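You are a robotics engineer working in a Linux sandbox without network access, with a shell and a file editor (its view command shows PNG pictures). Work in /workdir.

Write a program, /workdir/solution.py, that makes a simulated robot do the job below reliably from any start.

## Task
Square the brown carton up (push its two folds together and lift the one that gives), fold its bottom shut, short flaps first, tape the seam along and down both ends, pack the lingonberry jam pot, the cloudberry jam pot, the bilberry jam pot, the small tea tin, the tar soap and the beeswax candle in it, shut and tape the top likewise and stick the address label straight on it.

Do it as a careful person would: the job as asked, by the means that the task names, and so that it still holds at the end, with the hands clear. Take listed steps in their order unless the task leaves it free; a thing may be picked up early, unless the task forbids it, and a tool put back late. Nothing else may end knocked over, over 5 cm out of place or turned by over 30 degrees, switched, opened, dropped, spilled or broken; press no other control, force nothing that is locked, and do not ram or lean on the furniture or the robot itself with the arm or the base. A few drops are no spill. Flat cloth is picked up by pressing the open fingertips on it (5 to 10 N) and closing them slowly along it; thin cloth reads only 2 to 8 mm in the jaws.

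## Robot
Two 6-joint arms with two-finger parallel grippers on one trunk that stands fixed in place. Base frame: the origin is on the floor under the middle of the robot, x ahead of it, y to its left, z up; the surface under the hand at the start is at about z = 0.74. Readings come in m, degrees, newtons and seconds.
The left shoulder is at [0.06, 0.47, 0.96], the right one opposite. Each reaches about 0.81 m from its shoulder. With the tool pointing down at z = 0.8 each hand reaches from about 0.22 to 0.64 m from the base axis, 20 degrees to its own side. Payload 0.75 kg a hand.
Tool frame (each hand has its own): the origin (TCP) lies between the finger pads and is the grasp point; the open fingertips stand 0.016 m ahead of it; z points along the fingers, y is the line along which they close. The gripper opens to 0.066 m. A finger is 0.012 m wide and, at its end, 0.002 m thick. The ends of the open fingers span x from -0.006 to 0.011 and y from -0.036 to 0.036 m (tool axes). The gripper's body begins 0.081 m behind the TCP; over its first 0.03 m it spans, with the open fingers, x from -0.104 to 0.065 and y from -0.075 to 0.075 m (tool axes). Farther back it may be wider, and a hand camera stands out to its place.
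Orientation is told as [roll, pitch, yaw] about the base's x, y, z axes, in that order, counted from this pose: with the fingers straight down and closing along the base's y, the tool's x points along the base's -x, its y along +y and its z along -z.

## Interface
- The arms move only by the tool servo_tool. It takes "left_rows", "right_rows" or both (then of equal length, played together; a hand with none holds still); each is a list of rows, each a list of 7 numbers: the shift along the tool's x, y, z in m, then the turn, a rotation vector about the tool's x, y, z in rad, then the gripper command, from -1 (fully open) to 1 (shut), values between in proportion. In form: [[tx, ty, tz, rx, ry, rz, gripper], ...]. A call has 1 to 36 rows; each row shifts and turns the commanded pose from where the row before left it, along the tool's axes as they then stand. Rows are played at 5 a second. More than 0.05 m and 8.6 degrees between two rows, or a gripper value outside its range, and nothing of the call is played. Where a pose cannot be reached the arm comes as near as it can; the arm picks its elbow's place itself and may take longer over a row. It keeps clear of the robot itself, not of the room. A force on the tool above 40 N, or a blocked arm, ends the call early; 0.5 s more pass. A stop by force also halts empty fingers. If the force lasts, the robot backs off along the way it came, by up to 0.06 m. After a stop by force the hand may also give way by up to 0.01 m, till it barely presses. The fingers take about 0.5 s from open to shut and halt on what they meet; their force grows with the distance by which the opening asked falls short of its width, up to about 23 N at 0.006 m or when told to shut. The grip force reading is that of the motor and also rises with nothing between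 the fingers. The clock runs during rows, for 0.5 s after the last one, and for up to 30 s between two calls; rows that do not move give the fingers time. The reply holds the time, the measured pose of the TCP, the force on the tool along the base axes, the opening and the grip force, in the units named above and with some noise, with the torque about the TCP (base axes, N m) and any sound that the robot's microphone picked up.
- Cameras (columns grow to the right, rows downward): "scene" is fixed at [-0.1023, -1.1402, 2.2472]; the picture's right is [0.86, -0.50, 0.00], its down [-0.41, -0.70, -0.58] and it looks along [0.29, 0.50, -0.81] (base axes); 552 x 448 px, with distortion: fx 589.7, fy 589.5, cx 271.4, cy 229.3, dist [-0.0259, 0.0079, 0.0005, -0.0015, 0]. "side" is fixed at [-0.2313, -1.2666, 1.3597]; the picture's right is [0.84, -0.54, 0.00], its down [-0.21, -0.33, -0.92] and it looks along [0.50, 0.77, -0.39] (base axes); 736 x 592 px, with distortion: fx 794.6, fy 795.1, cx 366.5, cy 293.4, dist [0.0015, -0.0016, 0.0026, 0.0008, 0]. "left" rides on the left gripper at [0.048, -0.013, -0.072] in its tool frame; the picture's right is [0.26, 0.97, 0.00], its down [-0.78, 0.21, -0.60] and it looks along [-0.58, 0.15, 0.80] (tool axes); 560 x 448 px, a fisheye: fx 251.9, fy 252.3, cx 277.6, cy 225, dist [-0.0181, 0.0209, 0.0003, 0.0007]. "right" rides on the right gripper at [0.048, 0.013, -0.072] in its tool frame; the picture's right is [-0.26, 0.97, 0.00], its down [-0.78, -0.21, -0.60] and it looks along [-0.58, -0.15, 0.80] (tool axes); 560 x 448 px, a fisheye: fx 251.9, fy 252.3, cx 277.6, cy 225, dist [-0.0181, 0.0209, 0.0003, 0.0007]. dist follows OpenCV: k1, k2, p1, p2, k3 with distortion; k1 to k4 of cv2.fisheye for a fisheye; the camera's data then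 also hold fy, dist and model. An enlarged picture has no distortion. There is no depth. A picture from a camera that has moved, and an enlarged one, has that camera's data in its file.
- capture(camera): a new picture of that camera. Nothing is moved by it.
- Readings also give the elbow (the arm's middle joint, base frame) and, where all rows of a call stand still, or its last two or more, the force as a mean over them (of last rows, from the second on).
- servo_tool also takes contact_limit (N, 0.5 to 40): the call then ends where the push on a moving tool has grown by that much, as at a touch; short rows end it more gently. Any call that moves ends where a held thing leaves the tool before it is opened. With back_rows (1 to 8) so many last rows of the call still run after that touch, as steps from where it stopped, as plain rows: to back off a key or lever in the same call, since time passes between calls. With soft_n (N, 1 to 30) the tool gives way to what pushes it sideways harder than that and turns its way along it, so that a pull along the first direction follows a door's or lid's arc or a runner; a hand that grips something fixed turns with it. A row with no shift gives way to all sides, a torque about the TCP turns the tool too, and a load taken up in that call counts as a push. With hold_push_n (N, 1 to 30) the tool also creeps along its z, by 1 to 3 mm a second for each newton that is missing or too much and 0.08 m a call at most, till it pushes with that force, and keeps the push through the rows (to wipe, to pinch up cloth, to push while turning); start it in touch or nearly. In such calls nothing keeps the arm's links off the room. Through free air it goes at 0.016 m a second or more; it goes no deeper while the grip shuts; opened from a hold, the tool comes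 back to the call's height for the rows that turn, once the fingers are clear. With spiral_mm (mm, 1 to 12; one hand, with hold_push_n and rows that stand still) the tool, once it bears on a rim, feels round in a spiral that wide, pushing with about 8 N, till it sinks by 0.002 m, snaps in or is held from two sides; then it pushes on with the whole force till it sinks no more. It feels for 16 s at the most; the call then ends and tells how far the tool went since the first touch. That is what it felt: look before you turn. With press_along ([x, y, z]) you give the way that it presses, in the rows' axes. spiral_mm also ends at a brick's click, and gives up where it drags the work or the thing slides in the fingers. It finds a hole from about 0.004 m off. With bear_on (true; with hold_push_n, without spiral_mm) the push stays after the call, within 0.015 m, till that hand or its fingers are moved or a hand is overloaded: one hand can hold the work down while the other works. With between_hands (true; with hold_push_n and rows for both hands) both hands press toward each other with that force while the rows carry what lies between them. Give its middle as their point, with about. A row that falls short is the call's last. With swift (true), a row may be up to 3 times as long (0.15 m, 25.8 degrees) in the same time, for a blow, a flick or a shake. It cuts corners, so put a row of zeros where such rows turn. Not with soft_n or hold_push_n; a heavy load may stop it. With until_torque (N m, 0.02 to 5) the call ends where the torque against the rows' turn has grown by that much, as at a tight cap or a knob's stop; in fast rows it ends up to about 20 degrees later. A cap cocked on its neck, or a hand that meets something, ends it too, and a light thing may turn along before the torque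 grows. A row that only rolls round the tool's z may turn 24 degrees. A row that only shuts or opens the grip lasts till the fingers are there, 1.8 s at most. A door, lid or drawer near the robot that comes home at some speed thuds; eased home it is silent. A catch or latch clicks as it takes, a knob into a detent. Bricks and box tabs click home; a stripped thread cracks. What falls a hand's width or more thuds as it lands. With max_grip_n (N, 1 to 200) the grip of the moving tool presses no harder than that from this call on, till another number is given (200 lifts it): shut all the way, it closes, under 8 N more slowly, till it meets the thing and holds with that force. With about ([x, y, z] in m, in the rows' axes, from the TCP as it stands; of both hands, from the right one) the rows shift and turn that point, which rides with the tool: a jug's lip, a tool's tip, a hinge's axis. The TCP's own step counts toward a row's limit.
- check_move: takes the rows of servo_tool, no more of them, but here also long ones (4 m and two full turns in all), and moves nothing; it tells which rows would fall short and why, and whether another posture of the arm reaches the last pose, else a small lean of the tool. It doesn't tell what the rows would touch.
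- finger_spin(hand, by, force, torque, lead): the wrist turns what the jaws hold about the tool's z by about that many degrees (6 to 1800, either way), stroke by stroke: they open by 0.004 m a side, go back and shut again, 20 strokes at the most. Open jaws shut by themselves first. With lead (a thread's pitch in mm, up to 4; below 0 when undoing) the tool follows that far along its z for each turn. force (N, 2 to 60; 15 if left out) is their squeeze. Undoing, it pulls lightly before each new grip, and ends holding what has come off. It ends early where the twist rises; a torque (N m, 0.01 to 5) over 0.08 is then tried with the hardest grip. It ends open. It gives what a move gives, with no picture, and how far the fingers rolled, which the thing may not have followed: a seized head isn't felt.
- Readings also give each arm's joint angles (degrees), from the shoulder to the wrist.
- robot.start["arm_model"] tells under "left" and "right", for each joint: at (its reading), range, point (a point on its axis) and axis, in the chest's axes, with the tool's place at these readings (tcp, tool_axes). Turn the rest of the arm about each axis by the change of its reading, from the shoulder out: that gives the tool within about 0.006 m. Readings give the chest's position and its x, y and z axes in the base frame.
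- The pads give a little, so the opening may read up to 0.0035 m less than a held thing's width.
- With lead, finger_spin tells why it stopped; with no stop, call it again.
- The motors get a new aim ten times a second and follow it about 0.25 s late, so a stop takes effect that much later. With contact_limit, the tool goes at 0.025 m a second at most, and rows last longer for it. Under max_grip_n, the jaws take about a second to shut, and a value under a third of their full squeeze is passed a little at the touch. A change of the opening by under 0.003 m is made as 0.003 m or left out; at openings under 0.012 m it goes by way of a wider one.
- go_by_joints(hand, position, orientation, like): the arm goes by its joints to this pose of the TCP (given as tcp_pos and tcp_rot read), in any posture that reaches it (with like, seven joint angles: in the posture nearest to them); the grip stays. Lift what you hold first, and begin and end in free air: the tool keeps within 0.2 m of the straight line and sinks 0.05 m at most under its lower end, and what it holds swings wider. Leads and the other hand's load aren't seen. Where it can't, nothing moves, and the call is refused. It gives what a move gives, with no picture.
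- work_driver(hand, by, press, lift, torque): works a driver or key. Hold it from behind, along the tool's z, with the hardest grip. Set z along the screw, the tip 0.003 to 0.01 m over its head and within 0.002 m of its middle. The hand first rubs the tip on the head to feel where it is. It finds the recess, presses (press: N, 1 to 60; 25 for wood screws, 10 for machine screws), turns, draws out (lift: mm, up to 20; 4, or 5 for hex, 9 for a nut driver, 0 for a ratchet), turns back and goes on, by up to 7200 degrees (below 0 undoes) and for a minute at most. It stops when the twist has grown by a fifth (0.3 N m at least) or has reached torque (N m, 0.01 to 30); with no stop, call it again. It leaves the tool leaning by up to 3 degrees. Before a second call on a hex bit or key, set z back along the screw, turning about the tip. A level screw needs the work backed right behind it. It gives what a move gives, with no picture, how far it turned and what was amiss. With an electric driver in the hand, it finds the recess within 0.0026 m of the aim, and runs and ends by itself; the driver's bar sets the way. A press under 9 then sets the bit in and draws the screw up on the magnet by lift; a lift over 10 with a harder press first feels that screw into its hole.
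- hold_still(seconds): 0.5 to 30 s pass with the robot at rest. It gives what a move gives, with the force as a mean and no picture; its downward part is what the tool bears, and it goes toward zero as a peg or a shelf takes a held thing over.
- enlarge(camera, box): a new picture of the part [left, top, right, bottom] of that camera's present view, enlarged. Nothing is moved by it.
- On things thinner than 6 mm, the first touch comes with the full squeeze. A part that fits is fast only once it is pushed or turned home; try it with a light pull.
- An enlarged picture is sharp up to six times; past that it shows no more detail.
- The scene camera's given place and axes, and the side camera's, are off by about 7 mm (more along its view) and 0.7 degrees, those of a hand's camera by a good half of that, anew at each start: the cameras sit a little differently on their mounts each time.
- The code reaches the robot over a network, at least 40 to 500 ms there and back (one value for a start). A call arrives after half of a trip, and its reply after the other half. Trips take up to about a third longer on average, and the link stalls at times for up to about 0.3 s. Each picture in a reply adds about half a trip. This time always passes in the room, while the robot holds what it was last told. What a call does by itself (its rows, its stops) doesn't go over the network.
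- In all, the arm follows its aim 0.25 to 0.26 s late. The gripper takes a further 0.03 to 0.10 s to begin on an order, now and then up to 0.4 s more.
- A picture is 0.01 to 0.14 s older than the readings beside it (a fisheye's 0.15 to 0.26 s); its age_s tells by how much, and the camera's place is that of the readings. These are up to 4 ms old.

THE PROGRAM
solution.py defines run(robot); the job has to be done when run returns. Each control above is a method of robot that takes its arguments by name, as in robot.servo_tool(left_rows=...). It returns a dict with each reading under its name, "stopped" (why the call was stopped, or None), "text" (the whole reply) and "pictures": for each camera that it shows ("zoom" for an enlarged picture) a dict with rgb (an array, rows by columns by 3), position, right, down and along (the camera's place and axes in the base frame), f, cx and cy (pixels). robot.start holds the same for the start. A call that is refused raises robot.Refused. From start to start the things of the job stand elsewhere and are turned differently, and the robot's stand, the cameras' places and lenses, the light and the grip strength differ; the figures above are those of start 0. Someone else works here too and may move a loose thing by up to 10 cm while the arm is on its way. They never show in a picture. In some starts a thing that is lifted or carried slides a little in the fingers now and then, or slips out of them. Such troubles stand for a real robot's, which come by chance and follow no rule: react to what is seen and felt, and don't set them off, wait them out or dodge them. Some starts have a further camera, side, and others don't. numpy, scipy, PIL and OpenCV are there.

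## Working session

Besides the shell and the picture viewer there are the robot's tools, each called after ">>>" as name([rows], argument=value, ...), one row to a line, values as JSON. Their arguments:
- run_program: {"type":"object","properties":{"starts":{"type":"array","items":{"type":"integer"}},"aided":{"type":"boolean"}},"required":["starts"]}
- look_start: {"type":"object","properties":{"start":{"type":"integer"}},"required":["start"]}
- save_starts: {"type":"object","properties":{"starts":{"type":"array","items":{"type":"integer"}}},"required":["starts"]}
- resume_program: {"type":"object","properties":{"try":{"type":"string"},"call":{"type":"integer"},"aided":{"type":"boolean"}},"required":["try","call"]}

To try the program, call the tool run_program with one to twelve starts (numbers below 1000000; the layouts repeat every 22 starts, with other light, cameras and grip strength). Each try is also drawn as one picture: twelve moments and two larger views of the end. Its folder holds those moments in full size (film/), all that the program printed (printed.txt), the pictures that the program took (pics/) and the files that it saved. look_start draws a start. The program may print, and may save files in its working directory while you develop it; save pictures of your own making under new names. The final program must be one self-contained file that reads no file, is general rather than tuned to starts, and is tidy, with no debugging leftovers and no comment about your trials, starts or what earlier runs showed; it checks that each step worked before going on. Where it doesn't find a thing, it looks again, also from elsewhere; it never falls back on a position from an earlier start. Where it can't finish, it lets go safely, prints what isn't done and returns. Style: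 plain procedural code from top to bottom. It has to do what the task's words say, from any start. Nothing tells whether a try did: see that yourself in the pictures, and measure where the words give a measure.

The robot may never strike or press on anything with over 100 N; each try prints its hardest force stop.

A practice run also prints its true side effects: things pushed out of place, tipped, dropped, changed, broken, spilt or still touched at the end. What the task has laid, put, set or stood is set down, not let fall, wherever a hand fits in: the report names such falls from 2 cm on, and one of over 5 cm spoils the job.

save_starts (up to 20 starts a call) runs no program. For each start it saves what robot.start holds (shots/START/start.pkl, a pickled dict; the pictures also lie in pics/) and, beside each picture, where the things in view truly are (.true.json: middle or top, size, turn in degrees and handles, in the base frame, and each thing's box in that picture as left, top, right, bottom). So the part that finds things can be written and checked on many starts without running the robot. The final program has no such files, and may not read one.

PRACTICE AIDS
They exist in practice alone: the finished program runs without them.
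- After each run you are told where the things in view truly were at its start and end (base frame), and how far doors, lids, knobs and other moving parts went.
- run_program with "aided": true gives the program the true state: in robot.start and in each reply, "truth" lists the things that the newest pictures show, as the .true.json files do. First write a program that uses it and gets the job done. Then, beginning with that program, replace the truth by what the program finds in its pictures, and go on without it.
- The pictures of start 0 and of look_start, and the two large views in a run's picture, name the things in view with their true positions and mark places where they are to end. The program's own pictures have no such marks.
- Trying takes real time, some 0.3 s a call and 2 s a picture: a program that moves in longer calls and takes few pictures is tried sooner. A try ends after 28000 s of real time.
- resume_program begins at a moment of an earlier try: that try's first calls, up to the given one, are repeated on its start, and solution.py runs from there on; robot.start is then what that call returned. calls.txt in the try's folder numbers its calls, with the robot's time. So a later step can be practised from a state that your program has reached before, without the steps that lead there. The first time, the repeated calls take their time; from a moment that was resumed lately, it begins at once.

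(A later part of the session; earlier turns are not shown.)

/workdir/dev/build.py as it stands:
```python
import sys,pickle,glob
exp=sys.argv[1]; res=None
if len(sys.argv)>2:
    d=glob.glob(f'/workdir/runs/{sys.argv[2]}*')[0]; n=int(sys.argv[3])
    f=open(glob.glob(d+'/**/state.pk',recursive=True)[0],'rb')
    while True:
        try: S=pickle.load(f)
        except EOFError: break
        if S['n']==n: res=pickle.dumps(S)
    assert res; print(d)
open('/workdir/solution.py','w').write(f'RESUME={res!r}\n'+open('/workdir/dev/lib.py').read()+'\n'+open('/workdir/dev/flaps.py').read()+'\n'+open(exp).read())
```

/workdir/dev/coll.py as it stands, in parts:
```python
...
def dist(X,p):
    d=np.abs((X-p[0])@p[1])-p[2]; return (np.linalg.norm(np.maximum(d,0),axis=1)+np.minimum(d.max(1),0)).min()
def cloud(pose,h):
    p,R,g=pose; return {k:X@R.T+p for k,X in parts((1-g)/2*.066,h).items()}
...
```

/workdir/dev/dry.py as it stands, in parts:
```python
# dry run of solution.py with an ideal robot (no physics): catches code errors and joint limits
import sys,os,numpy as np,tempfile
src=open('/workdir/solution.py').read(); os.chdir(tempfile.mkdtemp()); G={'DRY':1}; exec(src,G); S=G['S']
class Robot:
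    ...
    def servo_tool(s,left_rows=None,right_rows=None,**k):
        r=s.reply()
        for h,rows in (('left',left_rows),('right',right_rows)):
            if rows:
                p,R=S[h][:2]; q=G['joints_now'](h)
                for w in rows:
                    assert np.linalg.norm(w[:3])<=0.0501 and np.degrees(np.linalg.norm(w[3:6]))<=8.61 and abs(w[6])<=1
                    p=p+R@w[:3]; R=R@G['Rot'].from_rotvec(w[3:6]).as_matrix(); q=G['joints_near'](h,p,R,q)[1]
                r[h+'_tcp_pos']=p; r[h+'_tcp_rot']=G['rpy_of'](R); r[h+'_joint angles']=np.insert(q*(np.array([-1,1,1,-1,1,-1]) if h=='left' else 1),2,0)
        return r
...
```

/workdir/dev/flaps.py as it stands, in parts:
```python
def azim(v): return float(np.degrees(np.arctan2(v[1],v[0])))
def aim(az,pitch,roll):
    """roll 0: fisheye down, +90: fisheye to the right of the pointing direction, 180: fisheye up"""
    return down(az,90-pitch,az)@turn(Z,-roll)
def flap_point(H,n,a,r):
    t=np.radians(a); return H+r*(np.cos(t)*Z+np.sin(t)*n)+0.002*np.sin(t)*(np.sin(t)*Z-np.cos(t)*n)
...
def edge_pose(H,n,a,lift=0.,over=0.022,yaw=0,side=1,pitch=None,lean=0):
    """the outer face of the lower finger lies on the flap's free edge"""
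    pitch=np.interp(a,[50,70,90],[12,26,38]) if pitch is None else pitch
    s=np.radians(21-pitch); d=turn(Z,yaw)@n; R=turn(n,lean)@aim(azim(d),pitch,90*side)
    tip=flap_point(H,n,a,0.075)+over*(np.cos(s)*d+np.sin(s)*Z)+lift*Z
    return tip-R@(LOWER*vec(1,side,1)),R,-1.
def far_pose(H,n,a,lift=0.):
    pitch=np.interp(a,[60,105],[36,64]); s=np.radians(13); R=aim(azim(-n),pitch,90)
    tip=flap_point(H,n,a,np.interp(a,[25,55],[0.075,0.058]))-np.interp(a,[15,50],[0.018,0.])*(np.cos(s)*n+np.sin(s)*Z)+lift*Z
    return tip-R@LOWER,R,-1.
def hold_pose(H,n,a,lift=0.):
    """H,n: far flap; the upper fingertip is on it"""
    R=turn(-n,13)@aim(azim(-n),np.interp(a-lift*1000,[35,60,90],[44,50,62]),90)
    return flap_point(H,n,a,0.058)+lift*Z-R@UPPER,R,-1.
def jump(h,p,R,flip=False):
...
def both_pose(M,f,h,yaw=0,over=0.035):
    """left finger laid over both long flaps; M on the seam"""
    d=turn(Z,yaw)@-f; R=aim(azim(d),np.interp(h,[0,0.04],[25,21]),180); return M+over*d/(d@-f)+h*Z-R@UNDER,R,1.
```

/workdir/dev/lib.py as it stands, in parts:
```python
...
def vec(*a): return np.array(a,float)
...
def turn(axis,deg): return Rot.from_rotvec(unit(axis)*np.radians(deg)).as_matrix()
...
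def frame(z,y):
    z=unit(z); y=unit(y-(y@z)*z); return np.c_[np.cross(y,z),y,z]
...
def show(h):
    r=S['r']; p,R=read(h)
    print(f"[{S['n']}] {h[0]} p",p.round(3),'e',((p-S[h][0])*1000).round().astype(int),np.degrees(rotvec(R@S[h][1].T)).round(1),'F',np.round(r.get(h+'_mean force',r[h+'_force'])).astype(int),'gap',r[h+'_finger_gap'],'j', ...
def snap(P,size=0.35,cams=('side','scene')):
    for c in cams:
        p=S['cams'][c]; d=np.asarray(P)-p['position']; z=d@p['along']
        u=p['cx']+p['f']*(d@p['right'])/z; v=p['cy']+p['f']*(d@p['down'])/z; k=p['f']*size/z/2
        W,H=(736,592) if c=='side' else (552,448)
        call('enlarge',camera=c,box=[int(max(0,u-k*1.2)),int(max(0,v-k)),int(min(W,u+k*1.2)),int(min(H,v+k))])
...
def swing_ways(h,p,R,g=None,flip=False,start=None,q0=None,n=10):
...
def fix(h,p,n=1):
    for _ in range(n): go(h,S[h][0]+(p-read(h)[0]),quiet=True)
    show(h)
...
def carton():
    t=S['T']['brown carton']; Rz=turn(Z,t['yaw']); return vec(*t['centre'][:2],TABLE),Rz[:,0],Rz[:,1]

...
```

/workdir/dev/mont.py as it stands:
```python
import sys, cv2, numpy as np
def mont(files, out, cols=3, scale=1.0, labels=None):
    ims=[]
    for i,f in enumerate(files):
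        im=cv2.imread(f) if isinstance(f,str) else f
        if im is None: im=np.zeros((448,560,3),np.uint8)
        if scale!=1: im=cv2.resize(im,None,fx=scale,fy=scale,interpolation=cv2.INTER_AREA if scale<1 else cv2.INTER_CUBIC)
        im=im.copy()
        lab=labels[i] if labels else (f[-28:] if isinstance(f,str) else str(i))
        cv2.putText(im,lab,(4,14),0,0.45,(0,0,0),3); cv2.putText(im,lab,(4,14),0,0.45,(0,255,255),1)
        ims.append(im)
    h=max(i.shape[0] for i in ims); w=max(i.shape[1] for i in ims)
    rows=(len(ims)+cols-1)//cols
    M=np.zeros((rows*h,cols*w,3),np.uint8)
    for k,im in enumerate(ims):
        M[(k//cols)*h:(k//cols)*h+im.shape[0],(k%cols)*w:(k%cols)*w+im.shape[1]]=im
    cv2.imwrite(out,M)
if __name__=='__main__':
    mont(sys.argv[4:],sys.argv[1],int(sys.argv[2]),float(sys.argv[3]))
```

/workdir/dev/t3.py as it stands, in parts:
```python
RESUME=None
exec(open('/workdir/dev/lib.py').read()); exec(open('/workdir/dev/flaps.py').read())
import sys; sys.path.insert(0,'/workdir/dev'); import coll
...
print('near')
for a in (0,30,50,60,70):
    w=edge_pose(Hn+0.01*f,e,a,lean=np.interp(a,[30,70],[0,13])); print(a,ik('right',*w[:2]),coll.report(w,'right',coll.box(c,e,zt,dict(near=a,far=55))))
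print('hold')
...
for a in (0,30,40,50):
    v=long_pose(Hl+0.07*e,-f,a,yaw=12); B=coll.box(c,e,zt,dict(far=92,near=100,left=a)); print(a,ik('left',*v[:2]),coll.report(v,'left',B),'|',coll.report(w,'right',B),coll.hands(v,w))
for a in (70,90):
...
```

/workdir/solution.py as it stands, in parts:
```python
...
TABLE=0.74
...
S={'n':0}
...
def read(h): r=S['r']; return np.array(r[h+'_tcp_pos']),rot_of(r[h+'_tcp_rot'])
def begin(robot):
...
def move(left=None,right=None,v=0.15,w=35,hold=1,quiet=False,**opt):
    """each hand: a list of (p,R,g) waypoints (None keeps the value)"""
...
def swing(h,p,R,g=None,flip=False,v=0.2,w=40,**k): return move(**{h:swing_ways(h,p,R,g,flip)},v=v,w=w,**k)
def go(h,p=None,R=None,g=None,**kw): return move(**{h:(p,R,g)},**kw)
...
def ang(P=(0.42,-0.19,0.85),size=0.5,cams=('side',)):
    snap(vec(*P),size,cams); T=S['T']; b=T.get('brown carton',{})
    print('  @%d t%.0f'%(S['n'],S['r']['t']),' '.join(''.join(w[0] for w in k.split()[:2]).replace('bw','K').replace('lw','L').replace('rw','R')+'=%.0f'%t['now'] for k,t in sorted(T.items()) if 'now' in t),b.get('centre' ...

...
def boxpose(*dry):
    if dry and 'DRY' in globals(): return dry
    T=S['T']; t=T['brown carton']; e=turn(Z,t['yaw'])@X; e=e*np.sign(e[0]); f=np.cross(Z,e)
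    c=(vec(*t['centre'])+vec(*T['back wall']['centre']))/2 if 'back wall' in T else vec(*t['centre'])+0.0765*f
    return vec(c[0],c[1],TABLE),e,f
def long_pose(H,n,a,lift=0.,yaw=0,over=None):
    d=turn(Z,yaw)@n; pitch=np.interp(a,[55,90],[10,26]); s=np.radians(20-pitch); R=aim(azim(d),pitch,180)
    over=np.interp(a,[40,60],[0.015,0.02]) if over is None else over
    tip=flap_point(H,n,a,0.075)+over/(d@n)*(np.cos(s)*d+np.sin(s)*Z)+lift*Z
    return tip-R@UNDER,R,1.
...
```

>>> resume_program(try="039_start11", call=107, aided=true)

```text
start 11: the program ran to its end; ended at 231 s after 31 calls; force stops 3, the hardest at 40 N; side effects: parcel left is still touched; parcel back bottom is still touched; picture: runs/040_start11/film.png
truly, at the start (base frame, m): brown carton middle [0.463, -0.125, 0.742], turned -96.0 degrees; lingonberry jam pot middle [0.582, 0.04, 0.771], turned -177.0 degrees; brown carton inside top [0.422, -0.121, 0.818], turned -96.0 degrees; cloudberry jam pot middle [0.36, 0.078, 0.771], turned 178.0 degrees; bilberry jam pot middle [0.352, 0.171, 0.771], turned 70.0 degrees; small tea tin middle [0.45, 0.185, 0.774], turned -1.0 degrees; tar soap middle [0.494, 0.282, 0.753], turned -86.0 degrees; beeswax candle middle [0.452, 0.042, 0.769], turned -46.0 degrees; address label middle [0.625, 0.159, 0.815], turned -93.0 degrees; brown carton left bottom flap middle [0.384, -0.087, 0.748], turned to 0.0 degrees (shut 90.0, open 0.0); brown carton front bottom flap middle [0.378, -0.117, 0.742], turned to 0.0 degrees (shut 90.0, open 0.0); brown carton left wall middle [0.466, -0.095, 0.748], turned to 2.0 degrees (shut 90.0, open 0.0); brown carton back bottom flap middle [0.363, -0.266, 0.751], turned to 0.0 degrees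 (shut 90.0, open 0.0); brown carton right bottom flap middle [0.364, -0.296, 0.744], turned to -0.0 degrees (shut 90.0, open 0.0); brown carton back wall middle [0.449, -0.274, 0.751], turned to 178.0 degrees (shut 90.0, open 0.0); brown carton right wall middle [0.446, -0.304, 0.744], turned to 2.0 degrees (shut 90.0, open 0.0)
truly, at the end (base frame, m): brown carton middle [0.271, -0.229, 0.864], turned -25.0 degrees; lingonberry jam pot middle [0.592, 0.039, 0.771], turned 179.0 degrees; brown carton inside top [0.303, -0.159, 0.906], turned -25.0 degrees; cloudberry jam pot middle [0.418, 0.371, 0.771], turned 176.0 degrees; bilberry jam pot middle [0.352, 0.171, 0.771], turned 70.0 degrees; small tea tin middle [0.45, 0.185, 0.774], turned -1.0 degrees; tar soap middle [0.494, 0.282, 0.753], turned -86.0 degrees; beeswax candle middle [0.331, 0.297, 0.769], turned -47.0 degrees; address label middle [0.625, 0.159, 0.815], turned -93.0 degrees; brown carton back bottom flap middle [0.332, -0.09, 0.95], turned to 3.3 degrees (shut 90.0, open 0.0); brown carton right bottom flap middle [0.371, -0.191, 0.932], turned to 52.3 degrees (shut 90.0, open 0.0); brown carton front bottom flap middle [0.271, -0.23, 0.95], turned to -1.4 degrees (shut 90.0, open 0.0); brown carton back wall middle [0.333, -0.088, 0.864], turned to 88.9 degrees (shut 90.0, open 0.0); brown carton right wall middle [0.399, -0.203, 0.864], turned to 91.1 degrees (shut 90.0, open 0.0); brown carton left bottom flap middle [0.237, -0.127, 0.925], turned to 63.8 degrees (shut 90.0, open 0.0); brown carton left wall middle [0.205, -0.113, 0.864], turned to 91.1 degrees (shut 90.0, open 0.0)
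truly, parts that move: brown carton left bottom flap turns from 90 (shut) to 0 (open) degrees: 0 at the start, 0 to 107.4 on the way, 63.8 at the end; brown carton front bottom flap turns from 90 (shut) to 0 (open) degrees: 0 at the start, -1.5 to 4.9 on the way, -1.4 at the end; brown carton left wall turns from 90 (shut) to 0 (open) degrees: 2 at the start, 2 to 92.5 on the way, 91.1 at the end; brown carton back bottom flap turns from 90 (shut) to 0 (open) degrees: 0 at the start, -1.5 to 7.7 on the way, 3.3 at the end; brown carton right bottom flap turns from 90 (shut) to 0 (open) degrees: -0 at the start, -0 to 102.8 on the way, 52.3 at the end; brown carton back wall turns from 90 (shut) to 0 (open) degrees: 178 at the start, 87.5 to 178 on the way, 88.9 at the end; brown carton right wall turns from 90 (shut) to 0 (open) degrees: 2 at the start, 2 to 92.5 on the way, 91.1 at the end; brown carton right top flap turns from 90 (shut) to 0 (open) degrees: -0.1 at the start, -0.1 to -0.1 on the way, -0.1 at the end
[ 0.3815 -0.1195  0.74  ] [ 0.97029573 -0.2419219   0.        ]
[110] l p [ 0.479 -0.061  1.007] e [ 6  2 -4] [-0.   0.3  0.4] F [-13  12   4] gap 0.0 j [36 53 48 84 64 84]
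  @111 t191 bb=7 K=88 fb=-2 lb=107 L=92 rb=52 R=92 [0.377, -0.198, 0.864] -12.0 90
[112] l p [ 0.478 -0.095  1.007] e [15  9 30] [-3.2  0.1  1.5] F [-12  18  17] gap 0.0 j [39 59 37 86 61 86]
  @114 t195 bb=8 K=88 fb=-2 lb=105 L=92 rb=53 R=92 [0.369, -0.224, 0.86] -15.0 89
[115] r p [ 0.394 -0.128  0.932] e [  2  -4 -11] [-0.7 -0.  -0.3] F [ 5  4 -7] gap 0.0648 j [ 54  14 102 -31  46  -1]
  @116 t197 bb=7 K=88 fb=-2 lb=86 L=92 rb=52 R=92 [0.367, -0.228, 0.86] -15.0 89
[119] l p [ 0.477 -0.112  1.005] e [35 15 51] [-5.1 -0.6  3.3] F [14 -4 26] gap 0.0 j [42 57 42 87 53 84]
  @120 t203 bb=7 bt=-15 K=88 fb=-2 lb=83 rb=53 R=92 [0.37, -0.247, 0.86] -13.0 89
  !! ['stopped in row 8 (left hand): the force on the tool passed its limit at 40 N (the readings are from after the stop); the commanded pose is now the measured one']
[121] l p [ 0.476 -0.114  1.008] e [0 0 0] [0. 0. 0.] F [-12  12   1] gap 0.0 j [44 50 50 80 43 89]
  @123 t205 bb=1 bt=-6 K=89 fb=-1 lb=64 rb=52 R=91 [0.36, -0.252, 0.863] -15.0 90
  @126 t210 bb=-1 K=89 fb=-1 lb=64 L=91 rb=52 R=91 [0.344, -0.252, 0.864] -16.0 90
[128] r p [ 0.39  -0.198  1.012] e [-2  3  1] [-0.3 -0.6  0.3] F [0 1 4] gap 0.0 j [ 16   4 130 104  62  44]
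  @129 t218 bb=-1 K=91 fb=1 lb=64 L=89 rb=52 R=89 [0.317, -0.219, 0.864] -23.0 90
  !! ['stopped in row 15 (right hand): the force on the tool passed its limit at 40 N (the readings are from after the stop); the commanded pose is now the measured one']
[130] r p [ 0.418 -0.144  1.006] e [0 0 0] [0. 0. 0.] F [4 2 4] gap 0.0 j [ 24  13 123 117  60  35]
  @131 t222 bb=-1 K=91 fb=5 lb=64 L=89 rb=52 R=89 [0.343, -0.169, 0.863] -24.0 91
  @134 t226 bb=-1 bt=4 K=93 fb=-2 lb=64 rb=52 R=87 [0.337, -0.167, 0.864] -24.0 90
[135] l p [ 0.385 -0.102  1.015] e [63 24 23] [-3.  -1.7  6.6] F [14  2 15] gap 0.0 j [51 33 77 87 34 79]
  !! ['stopped in row 11 (left hand): the force on the tool passed its limit at 40 N (the readings are from after the stop); the commanded pose is now the measured one']
[136] l p [ 0.398 -0.103  1.004] e [0 0 0] [0. 0. 0.] F [ 2 -1  1] gap 0.0 j [50 35 77 93 33 73]
  @138 t231 bb=3 K=89 fb=-1 lb=64 L=91 rb=52 R=91 [0.271, -0.229, 0.864] -25.0 90
```

```bash
cd /workdir && python3 dev/mont.py v/a.png 3 0.7 runs/039_start11/p106_side.png runs/039_start11/p107_scene.png runs/040_start11/p111_side.png; grep -n "" runs/040_start11/calls.txt | sed -n 105,113p | cut -c1-200
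```

```text
105:105 181.2 s servo_tool
106:106 181.3 s enlarge
107:107 181.4 s enlarge
108:108 183.3 s servo_tool
109:109 190.1 s servo_tool
110:110 191.3 s servo_tool
111:111 191.3 s enlarge
112:112 195.2 s servo_tool
113:113 195.2 s enlarge
```

View /workdir/v/a.png

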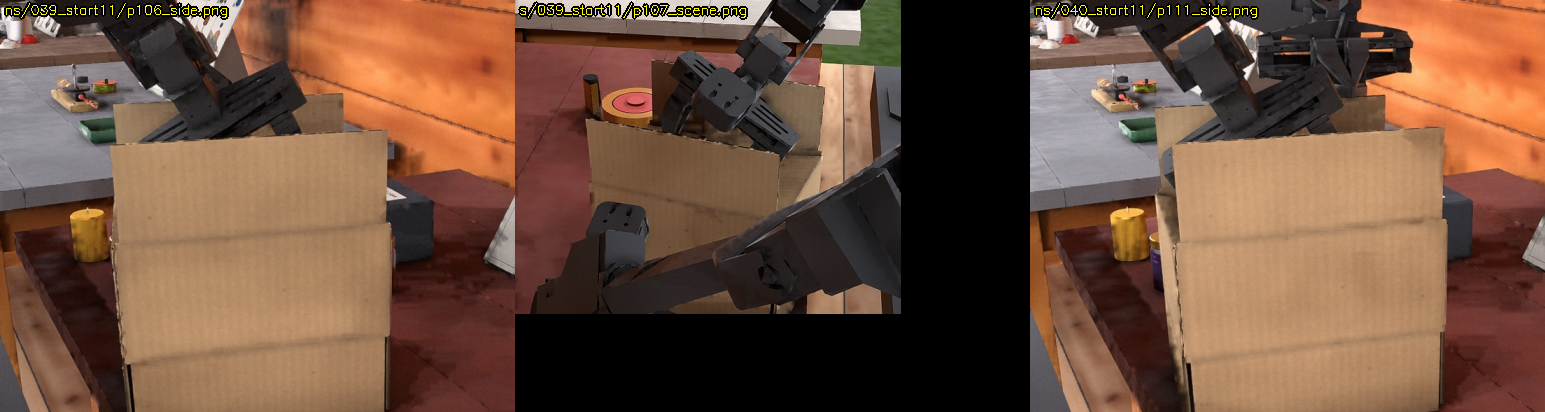

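```bash
cd /workdir && python3 - <<'EOF'
s=open('/workdir/dev/dry.py').read()
s=s.replace("import sys,os,numpy as np,tempfile","import sys,os,numpy as np,tempfile\nsys.path.insert(0,'/workdir/dev'); import coll")
s=s.replace("q=G['joints_now'](h)\n","q=G['joints_now'](h); best=(9,)\n")
s=s.replace("                r[h+'_tcp_pos']=p;","""                    if 'OBST' in S:
                        B=coll.box(*S['OBST']); best=min(best,min((round(coll.dist(X,b),3),k,n) for k,X in coll.cloud((p,R,w[6]),h).items() for n,b in B.items()))
                if best[0]<0.03: print('   near',S['n'],h,*best)
                r[h+'_tcp_pos']=p;""")
open('/workdir/dev/dry.py','w').write(s)
EOF
cat > dev/e.py <<'EOF'
def run(robot):
    begin(robot)
    c,e,f=boxpose(); P=c+0.17*Z; print(c,e); S['OBST']=(c,e,TABLE+0.172,dict(far=91,near=100))
    Hl=c+0.0765*f+0.172*Z; Hr=c-0.0765*f+0.172*Z
    def left(ws,**k): move(left=[long_pose(Hl+np.interp(a,[45,90],[0.075,0.03])*e,-f,a,l,yaw=np.interp(a,[45,90],[2,12])) for a,l in ws],**k)
    p,R,g=long_pose(Hl+0.075*e,-f,0,0.03,yaw=2)
    go('left',S['left'][0]+0.18*Z,None,1.,quiet=True)
    swing('left',p+0.04*f,R,quiet=True)
    left([(0,0.015)]); ang(P,0.35)
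EOF
python3 dev/build.py dev/e.py 039 107 && V=1 python3 dev/dry.py; python3 - <<'EOF'
RESUME=None
exec(open('/workdir/solution.py').read())
S.update(pickle.loads(RESUME)); print(S['left'][0],S['left'][1].round(2),S['r']['left_joint angles'])
EOF
```

```text
/workdir/runs/039_start11
[ 0.3815 -0.1195  0.74  ] [ 0.97029573 -0.2419219   0.        ]
   near 110 left 0.015 finger left
[110] l p [ 0.473 -0.063  1.011] e [0 0 0] [ 0. -0.  0.] F [0 1 1] gap 0.0657 j [37 52 49 84 64 83]
  @111 t181 bb=-1 bt=1 K=91 fb=-2 lb=100 rb=91 R=89 [0.362, -0.194, 0.864] -14.0 90
dry ok 111
[0.44479162 0.05998208 0.82311453] [[ 0.07  0.99 -0.08]
 [ 0.69 -0.1  -0.72]
 [-0.72  0.   -0.69]] [34.0, 42.8, 0.0, 85.9, 61.4, 46.1, -104.5]
```

```bash
cd /workdir && ls runs/040_start11/film/; python3 dev/mont.py v/a.png 3 0.9 $(ls runs/040_start11/film/* | head -3)
```

```text
00_127s.png
01_134s.png
02_147s.png
03_159s.png
04_169s.png
05_178s.png
06_178s.png
07_190s.png
08_201s.png
09_217s.png
10_228s.png
11_231s.png
```

View /workdir/v/a.png

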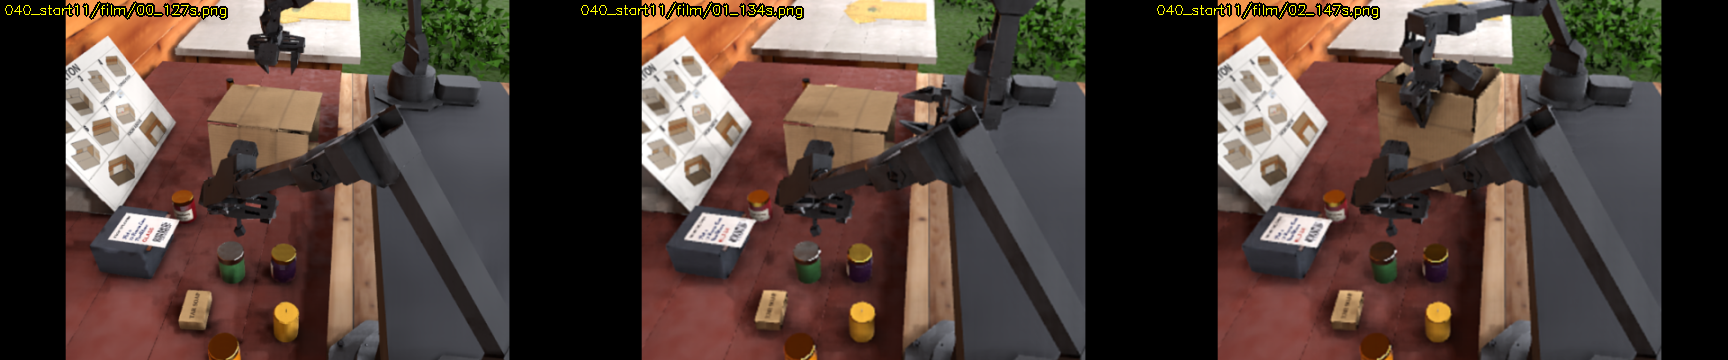

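```bash
cd /workdir && cat > dev/e.py <<'EOF'
def run(robot):
    begin(robot)
    c,e,f=boxpose(); P=c+0.17*Z
    Hl=c+0.0765*f+0.172*Z; Hr=c-0.0765*f+0.172*Z
    def left(ws,**k): move(left=[long_pose(Hl+np.interp(a,[45,90],[0.075,0.03])*e,-f,a,l,yaw=np.interp(a,[45,90],[2,12])) for a,l in ws],**k)
    p,R,g=long_pose(Hl+0.075*e,-f,0,0.05,yaw=2)
    go('left',S['left'][0]+0.18*Z,None,1.); ang(P,0.35); show('right')
    w=swing_ways('left',p+0.05*f,R)
    move(left=w[:5],v=0.2,w=40); ang(P,0.35); show('right')
    move(left=w[5:],v=0.2,w=40); ang(P,0.35); show('right')
    left([(0,0.05)]); ang(P,0.35,('side','scene')); show('right')
    left([(0,0.015)]); ang(P,0.35,('side','scene')); show('right')
EOF
python3 dev/build.py dev/e.py 039 107 && python3 dev/dry.py
```

```text
/workdir/runs/039_start11
dry ok 112
```

>>> resume_program(try="039_start11", call=107, aided=true)

```text
start 11: the program ran to its end; ended at 194 s after 12 calls; force stops 0; side effects: parcel front bottom is still touched; parcel left bottom is still touched; parcel back bottom is still touched; picture: runs/041_start11/film.png
truly, at the start (base frame, m): brown carton middle [0.463, -0.125, 0.742], turned -96.0 degrees; lingonberry jam pot middle [0.582, 0.04, 0.771], turned -177.0 degrees; brown carton inside top [0.422, -0.121, 0.818], turned -96.0 degrees; cloudberry jam pot middle [0.36, 0.078, 0.771], turned 178.0 degrees; bilberry jam pot middle [0.352, 0.171, 0.771], turned 70.0 degrees; small tea tin middle [0.45, 0.185, 0.774], turned -1.0 degrees; tar soap middle [0.494, 0.282, 0.753], turned -86.0 degrees; beeswax candle middle [0.452, 0.042, 0.769], turned -46.0 degrees; address label middle [0.625, 0.159, 0.815], turned -93.0 degrees; brown carton left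 bottom flap middle [0.384, -0.087, 0.748], turned to 0.0 degrees (shut 90.0, open 0.0); brown carton front bottom flap middle [0.378, -0.117, 0.742], turned to 0.0 degrees (shut 90.0, open 0.0); brown carton left wall middle [0.466, -0.095, 0.748], turned to 2.0 degrees (shut 90.0, open 0.0); brown carton back bottom flap middle [0.363, -0.266, 0.751], turned to 0.0 degrees (shut 90.0, open 0.0); brown carton right bottom flap middle [0.364, -0.296, 0.744], turned to -0.0 degrees (shut 90.0, open 0.0); brown carton back wall middle [0.449, -0.274, 0.751], turned to 178.0 degrees (shut 90.0, open 0.0); brown carton right wall middle [0.446, -0.304, 0.744], turned to 2.0 degrees (shut 90.0, open 0.0)
truly, at the end (base frame, m): brown carton middle [0.377, -0.194, 0.864], turned -11.0 degrees; lingonberry jam pot middle [0.592, 0.039, 0.771], turned 179.0 degrees; brown carton inside top [0.392, -0.119, 0.906], turned -11.0 degrees; cloudberry jam pot middle [0.418, 0.371, 0.771], turned 176.0 degrees; bilberry jam pot middle [0.352, 0.171, 0.771], turned 70.0 degrees; small tea tin middle [0.45, 0.185, 0.774], turned -1.0 degrees; tar soap middle [0.494, 0.282, 0.753], turned -86.0 degrees; beeswax candle middle [0.331, 0.297, 0.769], turned -47.0 degrees; address label middle [0.625, 0.159, 0.815], turned -93.0 degrees; brown carton right bottom flap middle [0.465, -0.133, 0.931], turned to 52.5 degrees (shut 90.0, open 0.0); brown carton left bottom flap middle [0.32, -0.105, 0.897], turned to 107.5 degrees (shut 90.0, open 0.0); brown carton back bottom flap middle [0.402, -0.042, 0.95], turned to -1.2 degrees (shut 90.0, open 0.0); brown carton front bottom flap middle [0.377, -0.195, 0.95], turned to -1.5 degrees (shut 90.0, open 0.0); brown carton back wall middle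 [0.402, -0.043, 0.864], turned to 88.5 degrees (shut 90.0, open 0.0); brown carton right wall middle [0.495, -0.138, 0.864], turned to 91.5 degrees (shut 90.0, open 0.0); brown carton left wall middle [0.284, -0.099, 0.864], turned to 91.5 degrees (shut 90.0, open 0.0)
truly, parts that move: brown carton left bottom flap turns from 90 (shut) to 0 (open) degrees: 0 at the start, 0 to 107.5 on the way, 107.5 at the end; brown carton front bottom flap turns from 90 (shut) to 0 (open) degrees: 0 at the start, -1.5 to 0 on the way, -1.5 at the end; brown carton left wall turns from 90 (shut) to 0 (open) degrees: 2 at the start, 2 to 91.5 on the way, 91.5 at the end; brown carton back bottom flap turns from 90 (shut) to 0 (open) degrees: 0 at the start, -1.4 to 0 on the way, -1.2 at the end; brown carton right bottom flap turns from 90 (shut) to 0 (open) degrees: -0 at the start, -0 to 52.5 on the way, 52.5 at the end; brown carton back wall turns from 90 (shut) to 0 (open) degrees: 178 at the start, 88.5 to 178 on the way, 88.5 at the end; brown carton right wall turns from 90 (shut) to 0 (open) degrees: 2 at the start, 2 to 91.5 on the way, 91.5 at the end; brown carton back top flap turns from 90 (shut) to 0 (open) degrees: 1 at the start, 1 to 1 on the way, 1 at the end
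[108] l p [0.446 0.059 0.977] e [  1  -1 -26] [1.6 2.2 0.4] F [ 1  0 -6] gap 0.0 j [ 34  29  75  46  62 -78]
  @109 t183 bb=-1 K=88 fb=-2 lb=107 L=92 rb=52 R=92 [0.377, -0.194, 0.864] -11.0 90
[109] r p [ 0.393 -0.117  0.907] e [-1  0  4] [ 0.2 -0.8  0.2] F [-1  1  4] gap 0.0654 j [ 56  18 103 -34  42   4]
[110] l p [0.458 0.014 1.007] e [ -1  -3 -11] [ 1.2  0.5 -0.1] F [-13   7  -2] gap 0.0 j [33 36 66 64 65  3]
  @111 t187 bb=-1 K=88 fb=-2 lb=107 L=92 rb=52 R=92 [0.377, -0.194, 0.864] -11.0 90
[111] r p [ 0.393 -0.117  0.907] e [-1 -1  3] [ 0.2 -0.8  0.2] F [-1  0  5] gap 0.0654 j [ 56  18 103 -34  42   4]
[112] l p [ 0.486 -0.018  1.034] e [  1  -3 -13] [ 0.9  0.6 -0. ] F [-13   7  -1] gap 0.0 j [32 46 54 82 68 84]
  @113 t191 bb=-1 K=88 fb=-2 lb=107 L=92 rb=52 R=92 [0.377, -0.194, 0.864] -11.0 90
[113] r p [ 0.393 -0.117  0.906] e [-1 -1  3] [ 0.2 -0.8  0.2] F [ 0 -1  3] gap 0.0654 j [ 56  18 103 -34  42   4]
[114] l p [ 0.473 -0.066  1.035] e [  0  -3 -12] [ 0.7  0.8 -0.3] F [-17  13   0] gap 0.0 j [37 52 44 81 65 90]
  @116 t192 bb=-1 K=88 fb=-2 lb=108 L=92 rb=52 R=92 [0.377, -0.194, 0.864] -11.0 90
[116] r p [ 0.393 -0.117  0.906] e [-1 -1  3] [ 0.2 -0.8  0.2] F [0 1 4] gap 0.0654 j [ 56  18 103 -34  42   4]
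[117] l p [ 0.474 -0.067  1.011] e [ 2 -4  0] [-0.  -0.2 -0.2] F [ 4 -1  5] gap 0.0 j [37 53 46 83 64 84]
  @119 t194 bb=-1 K=88 fb=-2 lb=108 L=92 rb=52 R=92 [0.377, -0.194, 0.864] -11.0 90
[119] r p [ 0.393 -0.117  0.906] e [-1 -1  3] [ 0.2 -0.8  0.2] F [-1  0  3] gap 0.0654 j [ 56  18 103 -34  42   4]
```

```bash
cd /workdir && python3 - <<'EOF'
s=open('/workdir/dev/flaps.py').read()
s=s.replace("R=turn(-n,13)@aim(azim(-n),np.interp(a-lift*1000,[35,60,90],[44,50,62]),90)\n    return flap_point(H,n,a,0.058)","R=turn(-n,16)@aim(azim(-n),np.interp(a-lift*1000,[35,60,90],[45,50,60]),90)\n    return flap_point(H,n,a,0.048)")
s+='''
def near_pose(H,n,a,lift=0.): return edge_pose(H,n,a,lift,over=np.interp(a,[0,40],[0.035,0.048]),pitch=np.interp(a,[45,60,75],[12,30,44]),lean=np.interp(a,[30,70],[0,16]))
'''
open('/workdir/dev/flaps.py','w').write(s)
s=open('/workdir/dev/t3.py').read()
s=s.replace("for a in (0,30,50,60,70):\n    w=edge_pose(Hn+0.01*f,e,a,lean=np.interp(a,[30,70],[0,13]))","for a in (0,30,50,60,75):\n    w=near_pose(Hn+0.012*f,e,a)").replace('0.008*f','0.012*f').replace("Hl+0.07*e,-f,a,yaw=12","Hl+0.075*e,-f,a,yaw=2")
open('/workdir/dev/t3.py','w').write(s)
EOF
python3 dev/t3.py | sed -n 7,23p
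```

```text
near
0 (0.444, [81, 22, 97, -77, 89, 30]) finger-near:-1
30 (0.439, [75, 23, 98, -80, 84, 30]) finger-near:0
50 (0.427, [70, 21, 102, -78, 75, 38]) finger-near:-1
60 (0.421, [66, 17, 103, -71, 63, 35]) finger-near:-2
75 (0.413, [59, 15, 105, -59, 48, 28]) tip-far:9 finger-near:-2 cube-right:0
hold
55 0.02 79 (0.428, [58, 18, 101, -57, 47, 25]) finger-near:0 -0.0010398761689196234
55 0 90 (0.426, [56, 19, 102, -53, 44, 22]) tip-far:-2 finger-near:0 finger-far:-0 rail-near:12 -0.0175558885005834
70 0 96 (0.425, [56, 18, 102, -47, 42, 17]) tip-far:-2 finger-near:1 finger-far:5 cube-right:10 -0.024226636135060237
80 0 99 (0.425, [55, 18, 102, -42, 41, 12]) tip-far:-1 finger-near:0 finger-far:8 cube-right:9 -0.02888277617185439
90 0 103 (0.425, [53, 19, 102, -36, 39, 7]) tip-far:-1 finger-near:1 finger-far:10 cube-right:7 dummy-left:12 -0.03377861434071236
95 0 105 (0.424, [53, 19, 102, -37, 39, 8]) tip-far:-2 finger-near:1 finger-far:11 cube-right:7 dummy-left:7 -0.03797728223958771
0 (0.59, [-37, 59, 38, -82, 65, -87]) tip-left:1 finger-left:0 | tip-far:-1 finger-near:-2 finger-far:10 cube-right:7 dummy-left:10 (np.float64(0.041), 'rail', 'dummy')
30 (0.603, [-40, 68, 22, -78, 63, -96]) tip-left:2 finger-left:0 | tip-far:-1 finger-near:-2 finger-far:10 rail-left:6 cube-right:7 (np.float64(0.006), 'rail', 'dummy')
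40 (0.607, [-41, 73, 13, -77, 63, -100]) tip-left:2 finger-left:1 | tip-far:-1 finger-near:-2 finger-far:10 finger-left:5 rail-left:-2 cube-right:7 (np.float64(0.008), 'rail', 'dummy')
50 (0.612, [-42, 73, 13, -77, 62, -99]) tip-left:4 finger-left:1 | tip-far:-1 finger-near:-2 finger-far:10 finger-left:-1 rail-left:-2 cube-right:7 (np.float64(0.011), 'finger', 'finger')
```

```bash
cd /workdir && cat > dev/e.py <<'EOF'
def run(robot):
    begin(robot)
    O,ex,ey=carton()
    K=O+0.155*Z+0.008*ex
    R=frame(ey,-Z)
    p=K-0.052*ey
    c=vec(0.385,-0.08,TABLE); e=turn(Z,-10)@X; f=np.cross(Z,e)
    q=c-0.077*f+0.175*Z; Rd=frame(-Z,f)
    p0=S['right'][0]
    w=[(p0+0.06*Z,)]+swing_ways('right',p-0.12*ey+0.07*Z,R,start=(p0+0.06*Z,S['right'][1]))+[(p-0.11*ey,R)]
    move(right=w,v=0.12,quiet=True); fix('right',p-0.11*ey)
    d=S['right'][0]-(p-0.11*ey)
    go('right',p+d,v=0.08,quiet=True)
    go('right',g=1.,hold=5,quiet=True)
    move(right=[(p+0.1*Z,),(q+0.09*Z-0.06*Y,frame(-Z,-ey)),(q+0.04*Z,Rd)],v=0.08,w=30,quiet=True)
    go('right',q-0.004*Z,v=0.04,quiet=True)
    go('right',g=-0.2,hold=4,quiet=True); go('right',q+0.125*Z); P=c+0.17*Z; ang(P)
    c,e,f=boxpose(c,e,f); print(c,e); o=0.012*f
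    Hn=c-0.107*e+0.168*Z; Hf=c+0.107*e+0.168*Z; Hl=c+0.0765*f+0.172*Z; Hr=c-0.0765*f+0.172*Z
    def far(ws,**k): move(right=[far_pose(Hf+o,-e,*w) for w in ws],**k)
    go('right',S['right'][0]+0.03*Z,g=-1.,quiet=True)
    def lp(a,l): return long_pose(Hl+np.interp(a,[45,90],[0.075,0.03])*e,-f,a,l,yaw=np.interp(a,[45,90],[2,12]))
    p,R,g=lp(0,0.06)
    go('left',S['left'][0]+0.18*Z,None,1.,quiet=True)
    swing('left',p+0.08*f,R,quiet=True)
    swing('right',*far_pose(Hf+o,-e,0,0.06),quiet=True)
    far([(0,0.015)],quiet=True)
    far([(a,-0.007) for a in (0,10,20,30,40,50,60,70,80,90,100)],v=0.04,quiet=True); ang(P)
    far([(80,0),(60,0.005),(55,0.06)],v=0.06,quiet=True)
    w=lambda a,l:near_pose(Hn+o,e,a,l)
    move(right=[w(0,0.05),w(0,0.015)],quiet=True)
    move(right=[w(a,-0.007) for a in (0,10,20,30,40,50,60,70)],v=0.04); ang(P)
    def hold(ws,**k): move(right=[hold_pose(Hf+o,-e,*w) for w in ws],**k)
    hold([(55,0.02),(55,0)],v=0.04); ang(P)
    hold([(70,-0.003),(80,-0.005),(90,-0.005)],v=0.04); ang(P,0.35)
    T=S['T']
    if 'DRY' not in globals() and min(t['now'] for k,t in T.items() if k in('left bottom flap','right bottom flap'))<85: return
    def left(ws,**k): move(left=[lp(*w) for w in ws],**k)
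    left([(0,0.06),(0,0.015)],quiet=True)
    left([(a,-0.007) for a in (0,10,20,30,35)],v=0.03); ang(P,0.35,cams=('side','scene'))
    go('right',S['right'][0]+0.04*Z-0.008*f,v=0.05); ang(P,0.35)
    go('right',S['right'][0]+0.09*Z-0.025*f,v=0.1,quiet=True)
    go('right',S['right'][0]+0.03*Z-0.12*f,None,1.,v=0.15,quiet=True)
    left([(a,-0.007) for a in (40,50,60)],v=0.03); ang(P,0.35)
EOF
python3 dev/build.py dev/e.py 018 81 && python3 dev/dry.py
```

```text
/workdir/runs/018_start11
[ 0.385 -0.08   0.74 ] [ 0.98480775 -0.17364818  0.        ]
dry ok 107
```

>>> resume_program(try="018_start11", call=81, aided=true)

```text
start 11: the program ran to its end; ended at 203 s after 35 calls; force stops 0; side effects: parcel front bottom is still touched; picture: runs/042_start11/film.png
truly, at the start (base frame, m): brown carton middle [0.463, -0.125, 0.742], turned -96.0 degrees; lingonberry jam pot middle [0.582, 0.04, 0.771], turned -177.0 degrees; brown carton inside top [0.422, -0.121, 0.818], turned -96.0 degrees; cloudberry jam pot middle [0.36, 0.078, 0.771], turned 178.0 degrees; bilberry jam pot middle [0.352, 0.171, 0.771], turned 70.0 degrees; small tea tin middle [0.45, 0.185, 0.774], turned -1.0 degrees; tar soap middle [0.494, 0.282, 0.753], turned -86.0 degrees; beeswax candle middle [0.452, 0.042, 0.769], turned -46.0 degrees; address label middle [0.625, 0.159, 0.815], turned -93.0 degrees; brown carton left bottom flap middle [0.384, -0.087, 0.748], turned to 0.0 degrees (shut 90.0, open 0.0); brown carton front bottom flap middle [0.378, -0.117, 0.742], turned to 0.0 degrees (shut 90.0, open 0.0); brown carton left wall middle [0.466, -0.095, 0.748], turned to 2.0 degrees (shut 90.0, open 0.0); brown carton back bottom flap middle [0.363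, -0.266, 0.751], turned to 0.0 degrees (shut 90.0, open 0.0); brown carton right bottom flap middle [0.364, -0.296, 0.744], turned to -0.0 degrees (shut 90.0, open 0.0); brown carton back wall middle [0.449, -0.274, 0.751], turned to 178.0 degrees (shut 90.0, open 0.0); brown carton right wall middle [0.446, -0.304, 0.744], turned to 2.0 degrees (shut 90.0, open 0.0)
truly, at the end (base frame, m): brown carton middle [0.394, 0.007, 0.864], turned 171.0 degrees; lingonberry jam pot middle [0.592, 0.039, 0.771], turned 179.0 degrees; brown carton inside top [0.382, -0.069, 0.906], turned 171.0 degrees; cloudberry jam pot middle [0.418, 0.371, 0.771], turned 176.0 degrees; bilberry jam pot middle [0.352, 0.171, 0.771], turned 70.0 degrees; small tea tin middle [0.45, 0.185, 0.774], turned -1.0 degrees; tar soap middle [0.494, 0.282, 0.753], turned -86.0 degrees; beeswax candle middle [0.331, 0.297, 0.769], turned -47.0 degrees; address label middle [0.625, 0.159, 0.815], turned -93.0 degrees; brown carton left bottom flap middle [0.447, -0.077, 0.909], turned to 89.5 degrees (shut 90.0, open 0.0); brown carton left wall middle [0.485, -0.085, 0.864], turned to 87.4 degrees (shut 90.0, open 0.0); brown carton front bottom flap middle [0.388, -0.031, 0.916], turned to 84.1 degrees (shut 90.0, open 0.0); brown carton back bottom flap middle [0.364, -0.145, 0.95], turned to -1.1 degrees (shut 90.0, open 0.0); brown carton back wall middle [0.364, -0.144, 0.864], turned to 92.6 degrees (shut 90.0, open 0.0); brown carton right bottom flap middle [0.311, -0.06, 0.909], turned to 89.1 degrees (shut 90.0, open 0.0); brown carton left top flap middle [0.485, -0.085, 0.782], turned to 0.1 degrees (shut 90.0, open 0.0)
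truly, parts that move: brown carton left bottom flap turns from 90 (shut) to 0 (open) degrees: 0 at the start, 0 to 102 on the way, 89.5 at the end; brown carton front bottom flap turns from 90 (shut) to 0 (open) degrees: 0 at the start, -0.7 to 84.1 on the way, 84.1 at the end; brown carton left wall turns from 90 (shut) to 0 (open) degrees: 2 at the start, 2 to 88.8 on the way, 87.4 at the end; brown carton back bottom flap turns from 90 (shut) to 0 (open) degrees: 0 at the start, -4 to 0.6 on the way, -1.1 at the end; brown carton right bottom flap turns from 90 (shut) to 0 (open) degrees: -0 at the start, -0 to 96.9 on the way, 89.1 at the end; brown carton back wall turns from 90 (shut) to 0 (open) degrees: 178 at the start, 91.2 to 178 on the way, 92.6 at the end; brown carton right wall turns from 90 (shut) to 0 (open) degrees: 2 at the start, 2 to 88.8 on the way, 87.4 at the end; brown carton right top flap turns from 90 (shut) to 0 (open) degrees: -0.1 at the start, -0.1 to -0.1 on the way, -0.1 at the end
[83] r p [ 0.282 -0.214  0.895] e [ 2 -1  1] [-0.2 -0.8  0.1] F [ 0 -4  5] gap 0.066 j [ 85  31 136 -91  91  77]
[90] r p [ 0.37  -0.156  1.029] e [ -2   0 -11] [-1.1  0.6  0.3] F [ 1  1 -4] gap 0.0397 j [46 17 73  0 91 55]
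  @91 t154 bb=1 K=93 fb=1 ft=1 lb=0 lt=0 rb=-0 [0.406, -0.009, 0.864] 170.0 90
[ 0.3885 -0.084   0.74  ] [ 0.98480775 -0.17364818 -0.        ]
  @98 t176 bb=1 K=93 fb=-1 ft=0 lb=102 lt=0 L=87 [0.405, -0.01, 0.864] 170.0 90
[101] r p [ 0.407 -0.082  0.946] e [-1  1 -4] [-0.5 -0.5 -0.1] F [ 6 11 -1] gap 0.0651 j [ 64  22  99 -65  51  31]
  @102 t186 bb=1 K=91 fb=-1 lb=52 L=89 rb=84 R=89 [0.413, -0.009, 0.864] 170.0 90
[103] r p [ 0.422 -0.075  0.932] e [ 0 -2  5] [ 0.  -0.9 -0. ] F [-3 -4  3] gap 0.0654 j [ 59  23  94 -52  45  18]
  @104 t188 bb=1 K=91 fb=-1 lb=57 L=89 rb=88 R=89 [0.413, -0.009, 0.864] 170.0 90
[105] r p [ 0.414 -0.074  0.911] e [ 2 -1  9] [ 0.3 -1.6  0.2] F [-1 -2  7] gap 0.0651 j [ 56  23  94 -36  40   4]
  @106 t190 bb=1 K=93 fb=-1 lb=88 L=87 rb=96 R=87 [0.403, -0.009, 0.864] 171.0 90
[108] l p [ 0.472 -0.066  0.998] e [ 4 -3 21] [-2.3  0.5  0.9] F [-5  2 14] gap 0.0 j [38 49 58 91 58 75]
  @110 t195 bb=1 K=93 fb=33 lb=89 L=87 rb=97 R=87 [0.403, -0.007, 0.864] 171.0 90
[111] r p [ 0.407 -0.081  0.93 ] e [ -3   0 -12] [-0.7  0.2 -0.3] F [ 4  6 -5] gap 0.0654 j [ 56  21  94 -32  44  -1]
  @112 t197 bb=-4 K=93 fb=37 lb=88 L=87 rb=83 R=87 [0.404, -0.004, 0.864] 171.0 90
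[115] l p [ 0.459 -0.086  0.941] e [  9   1 -13] [0.3 0.9 0.9] F [ 14 -11   1] gap 0.0 j [41 52 61 92 51 72]
  @116 t203 bb=-1 K=93 fb=84 lb=90 lt=0 L=87 rb=89 [0.394, 0.007, 0.864] 171.0 90
```

```bash
cd /workdir && cp dev/e.py dev/e_hold.py
cat > dev/e.py <<'EOF'
def run(robot):
    begin(robot)
    c,e,f=boxpose(); P=c+0.17*Z; print(c,e)
    Hl=c+0.0765*f+0.172*Z; Hr=c-0.0765*f+0.172*Z
    def left(ws,**k): move(left=[long_pose(Hl+0.06*e,-f,a,l,yaw=6) for a,l in ws],**k)
    left([(80,0),(90,0)],v=0.03); ang(P,0.35)
    left([(70,0.01),(50,0.02),(45,0.06)],v=0.08,quiet=True); go('left',S['left'][0]+0.08*f,quiet=True); ang(P,0.35)
    c,e,f=boxpose(); Hr=c-0.0765*f+0.172*Z
    def right(ws,**k): move(right=[long_pose(Hr+0.0*e,f,a,l) for a,l in ws],**k)
    swing('right',*long_pose(Hr,f,0,0.06),quiet=True)
    right([(0,0.015)],quiet=True)
    right([(a,-0.007) for a in (0,10,20,30,40,50,60,70,80,90)],v=0.04); ang(P,0.35)
    right([(70,0),(50,0.01),(45,0.05)],v=0.08,quiet=True); go('right',S['right'][0]-0.1*f+0.03*Z,quiet=True); ang(P,0.35,cams=('side','scene'))
    c,e,f=boxpose()
    def both(hs,**k): move(left=[both_pose(c+0.172*Z-0.06*e,f,h,10) for h in hs],**k)
    both([0.11,0.07]); both([0.04,0.02,0.,-0.008],v=0.04); ang(P,0.35,cams=('side','scene'))
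    snap(vec(0.505,-0.51,0.77),0.4,('scene',)); print(S['T'].get('red tape gun'))
EOF
python3 dev/build.py dev/e.py 042 116 && python3 dev/dry.py; grep -n "gun" runs/031_start11/*.py 2>/dev/null | head -3; ls runs/031_start11 | head -20
```

```text
/workdir/runs/042_start11
[ 0.379  -0.0685  0.74  ] [ 0.98768834 -0.15643447 -0.        ]
None
dry ok 127
90:    print('   ',{k:t['now'] for k,t in S['T'].items() if 'now' in t},{k:(t.get('centre',t.get('top')),t['yaw'],t.get('tilt')) for k,t in S['T'].items() if k in('brown carton','inside','red tape gun')})
168:def gunpose(c,t,lean,g=1.):
171:def gun():
calls.txt
film
film.png
p005_side.json
p005_side.png
p007_side.json
p007_side.png
p010_side.json
p010_side.png
p011_scene.json
p011_scene.png
p016_side.json
p016_side.png
p018_side.json
p018_side.png
p020_side.json
p020_side.png
p022_side.json
p022_side.png
p023_right.json
```

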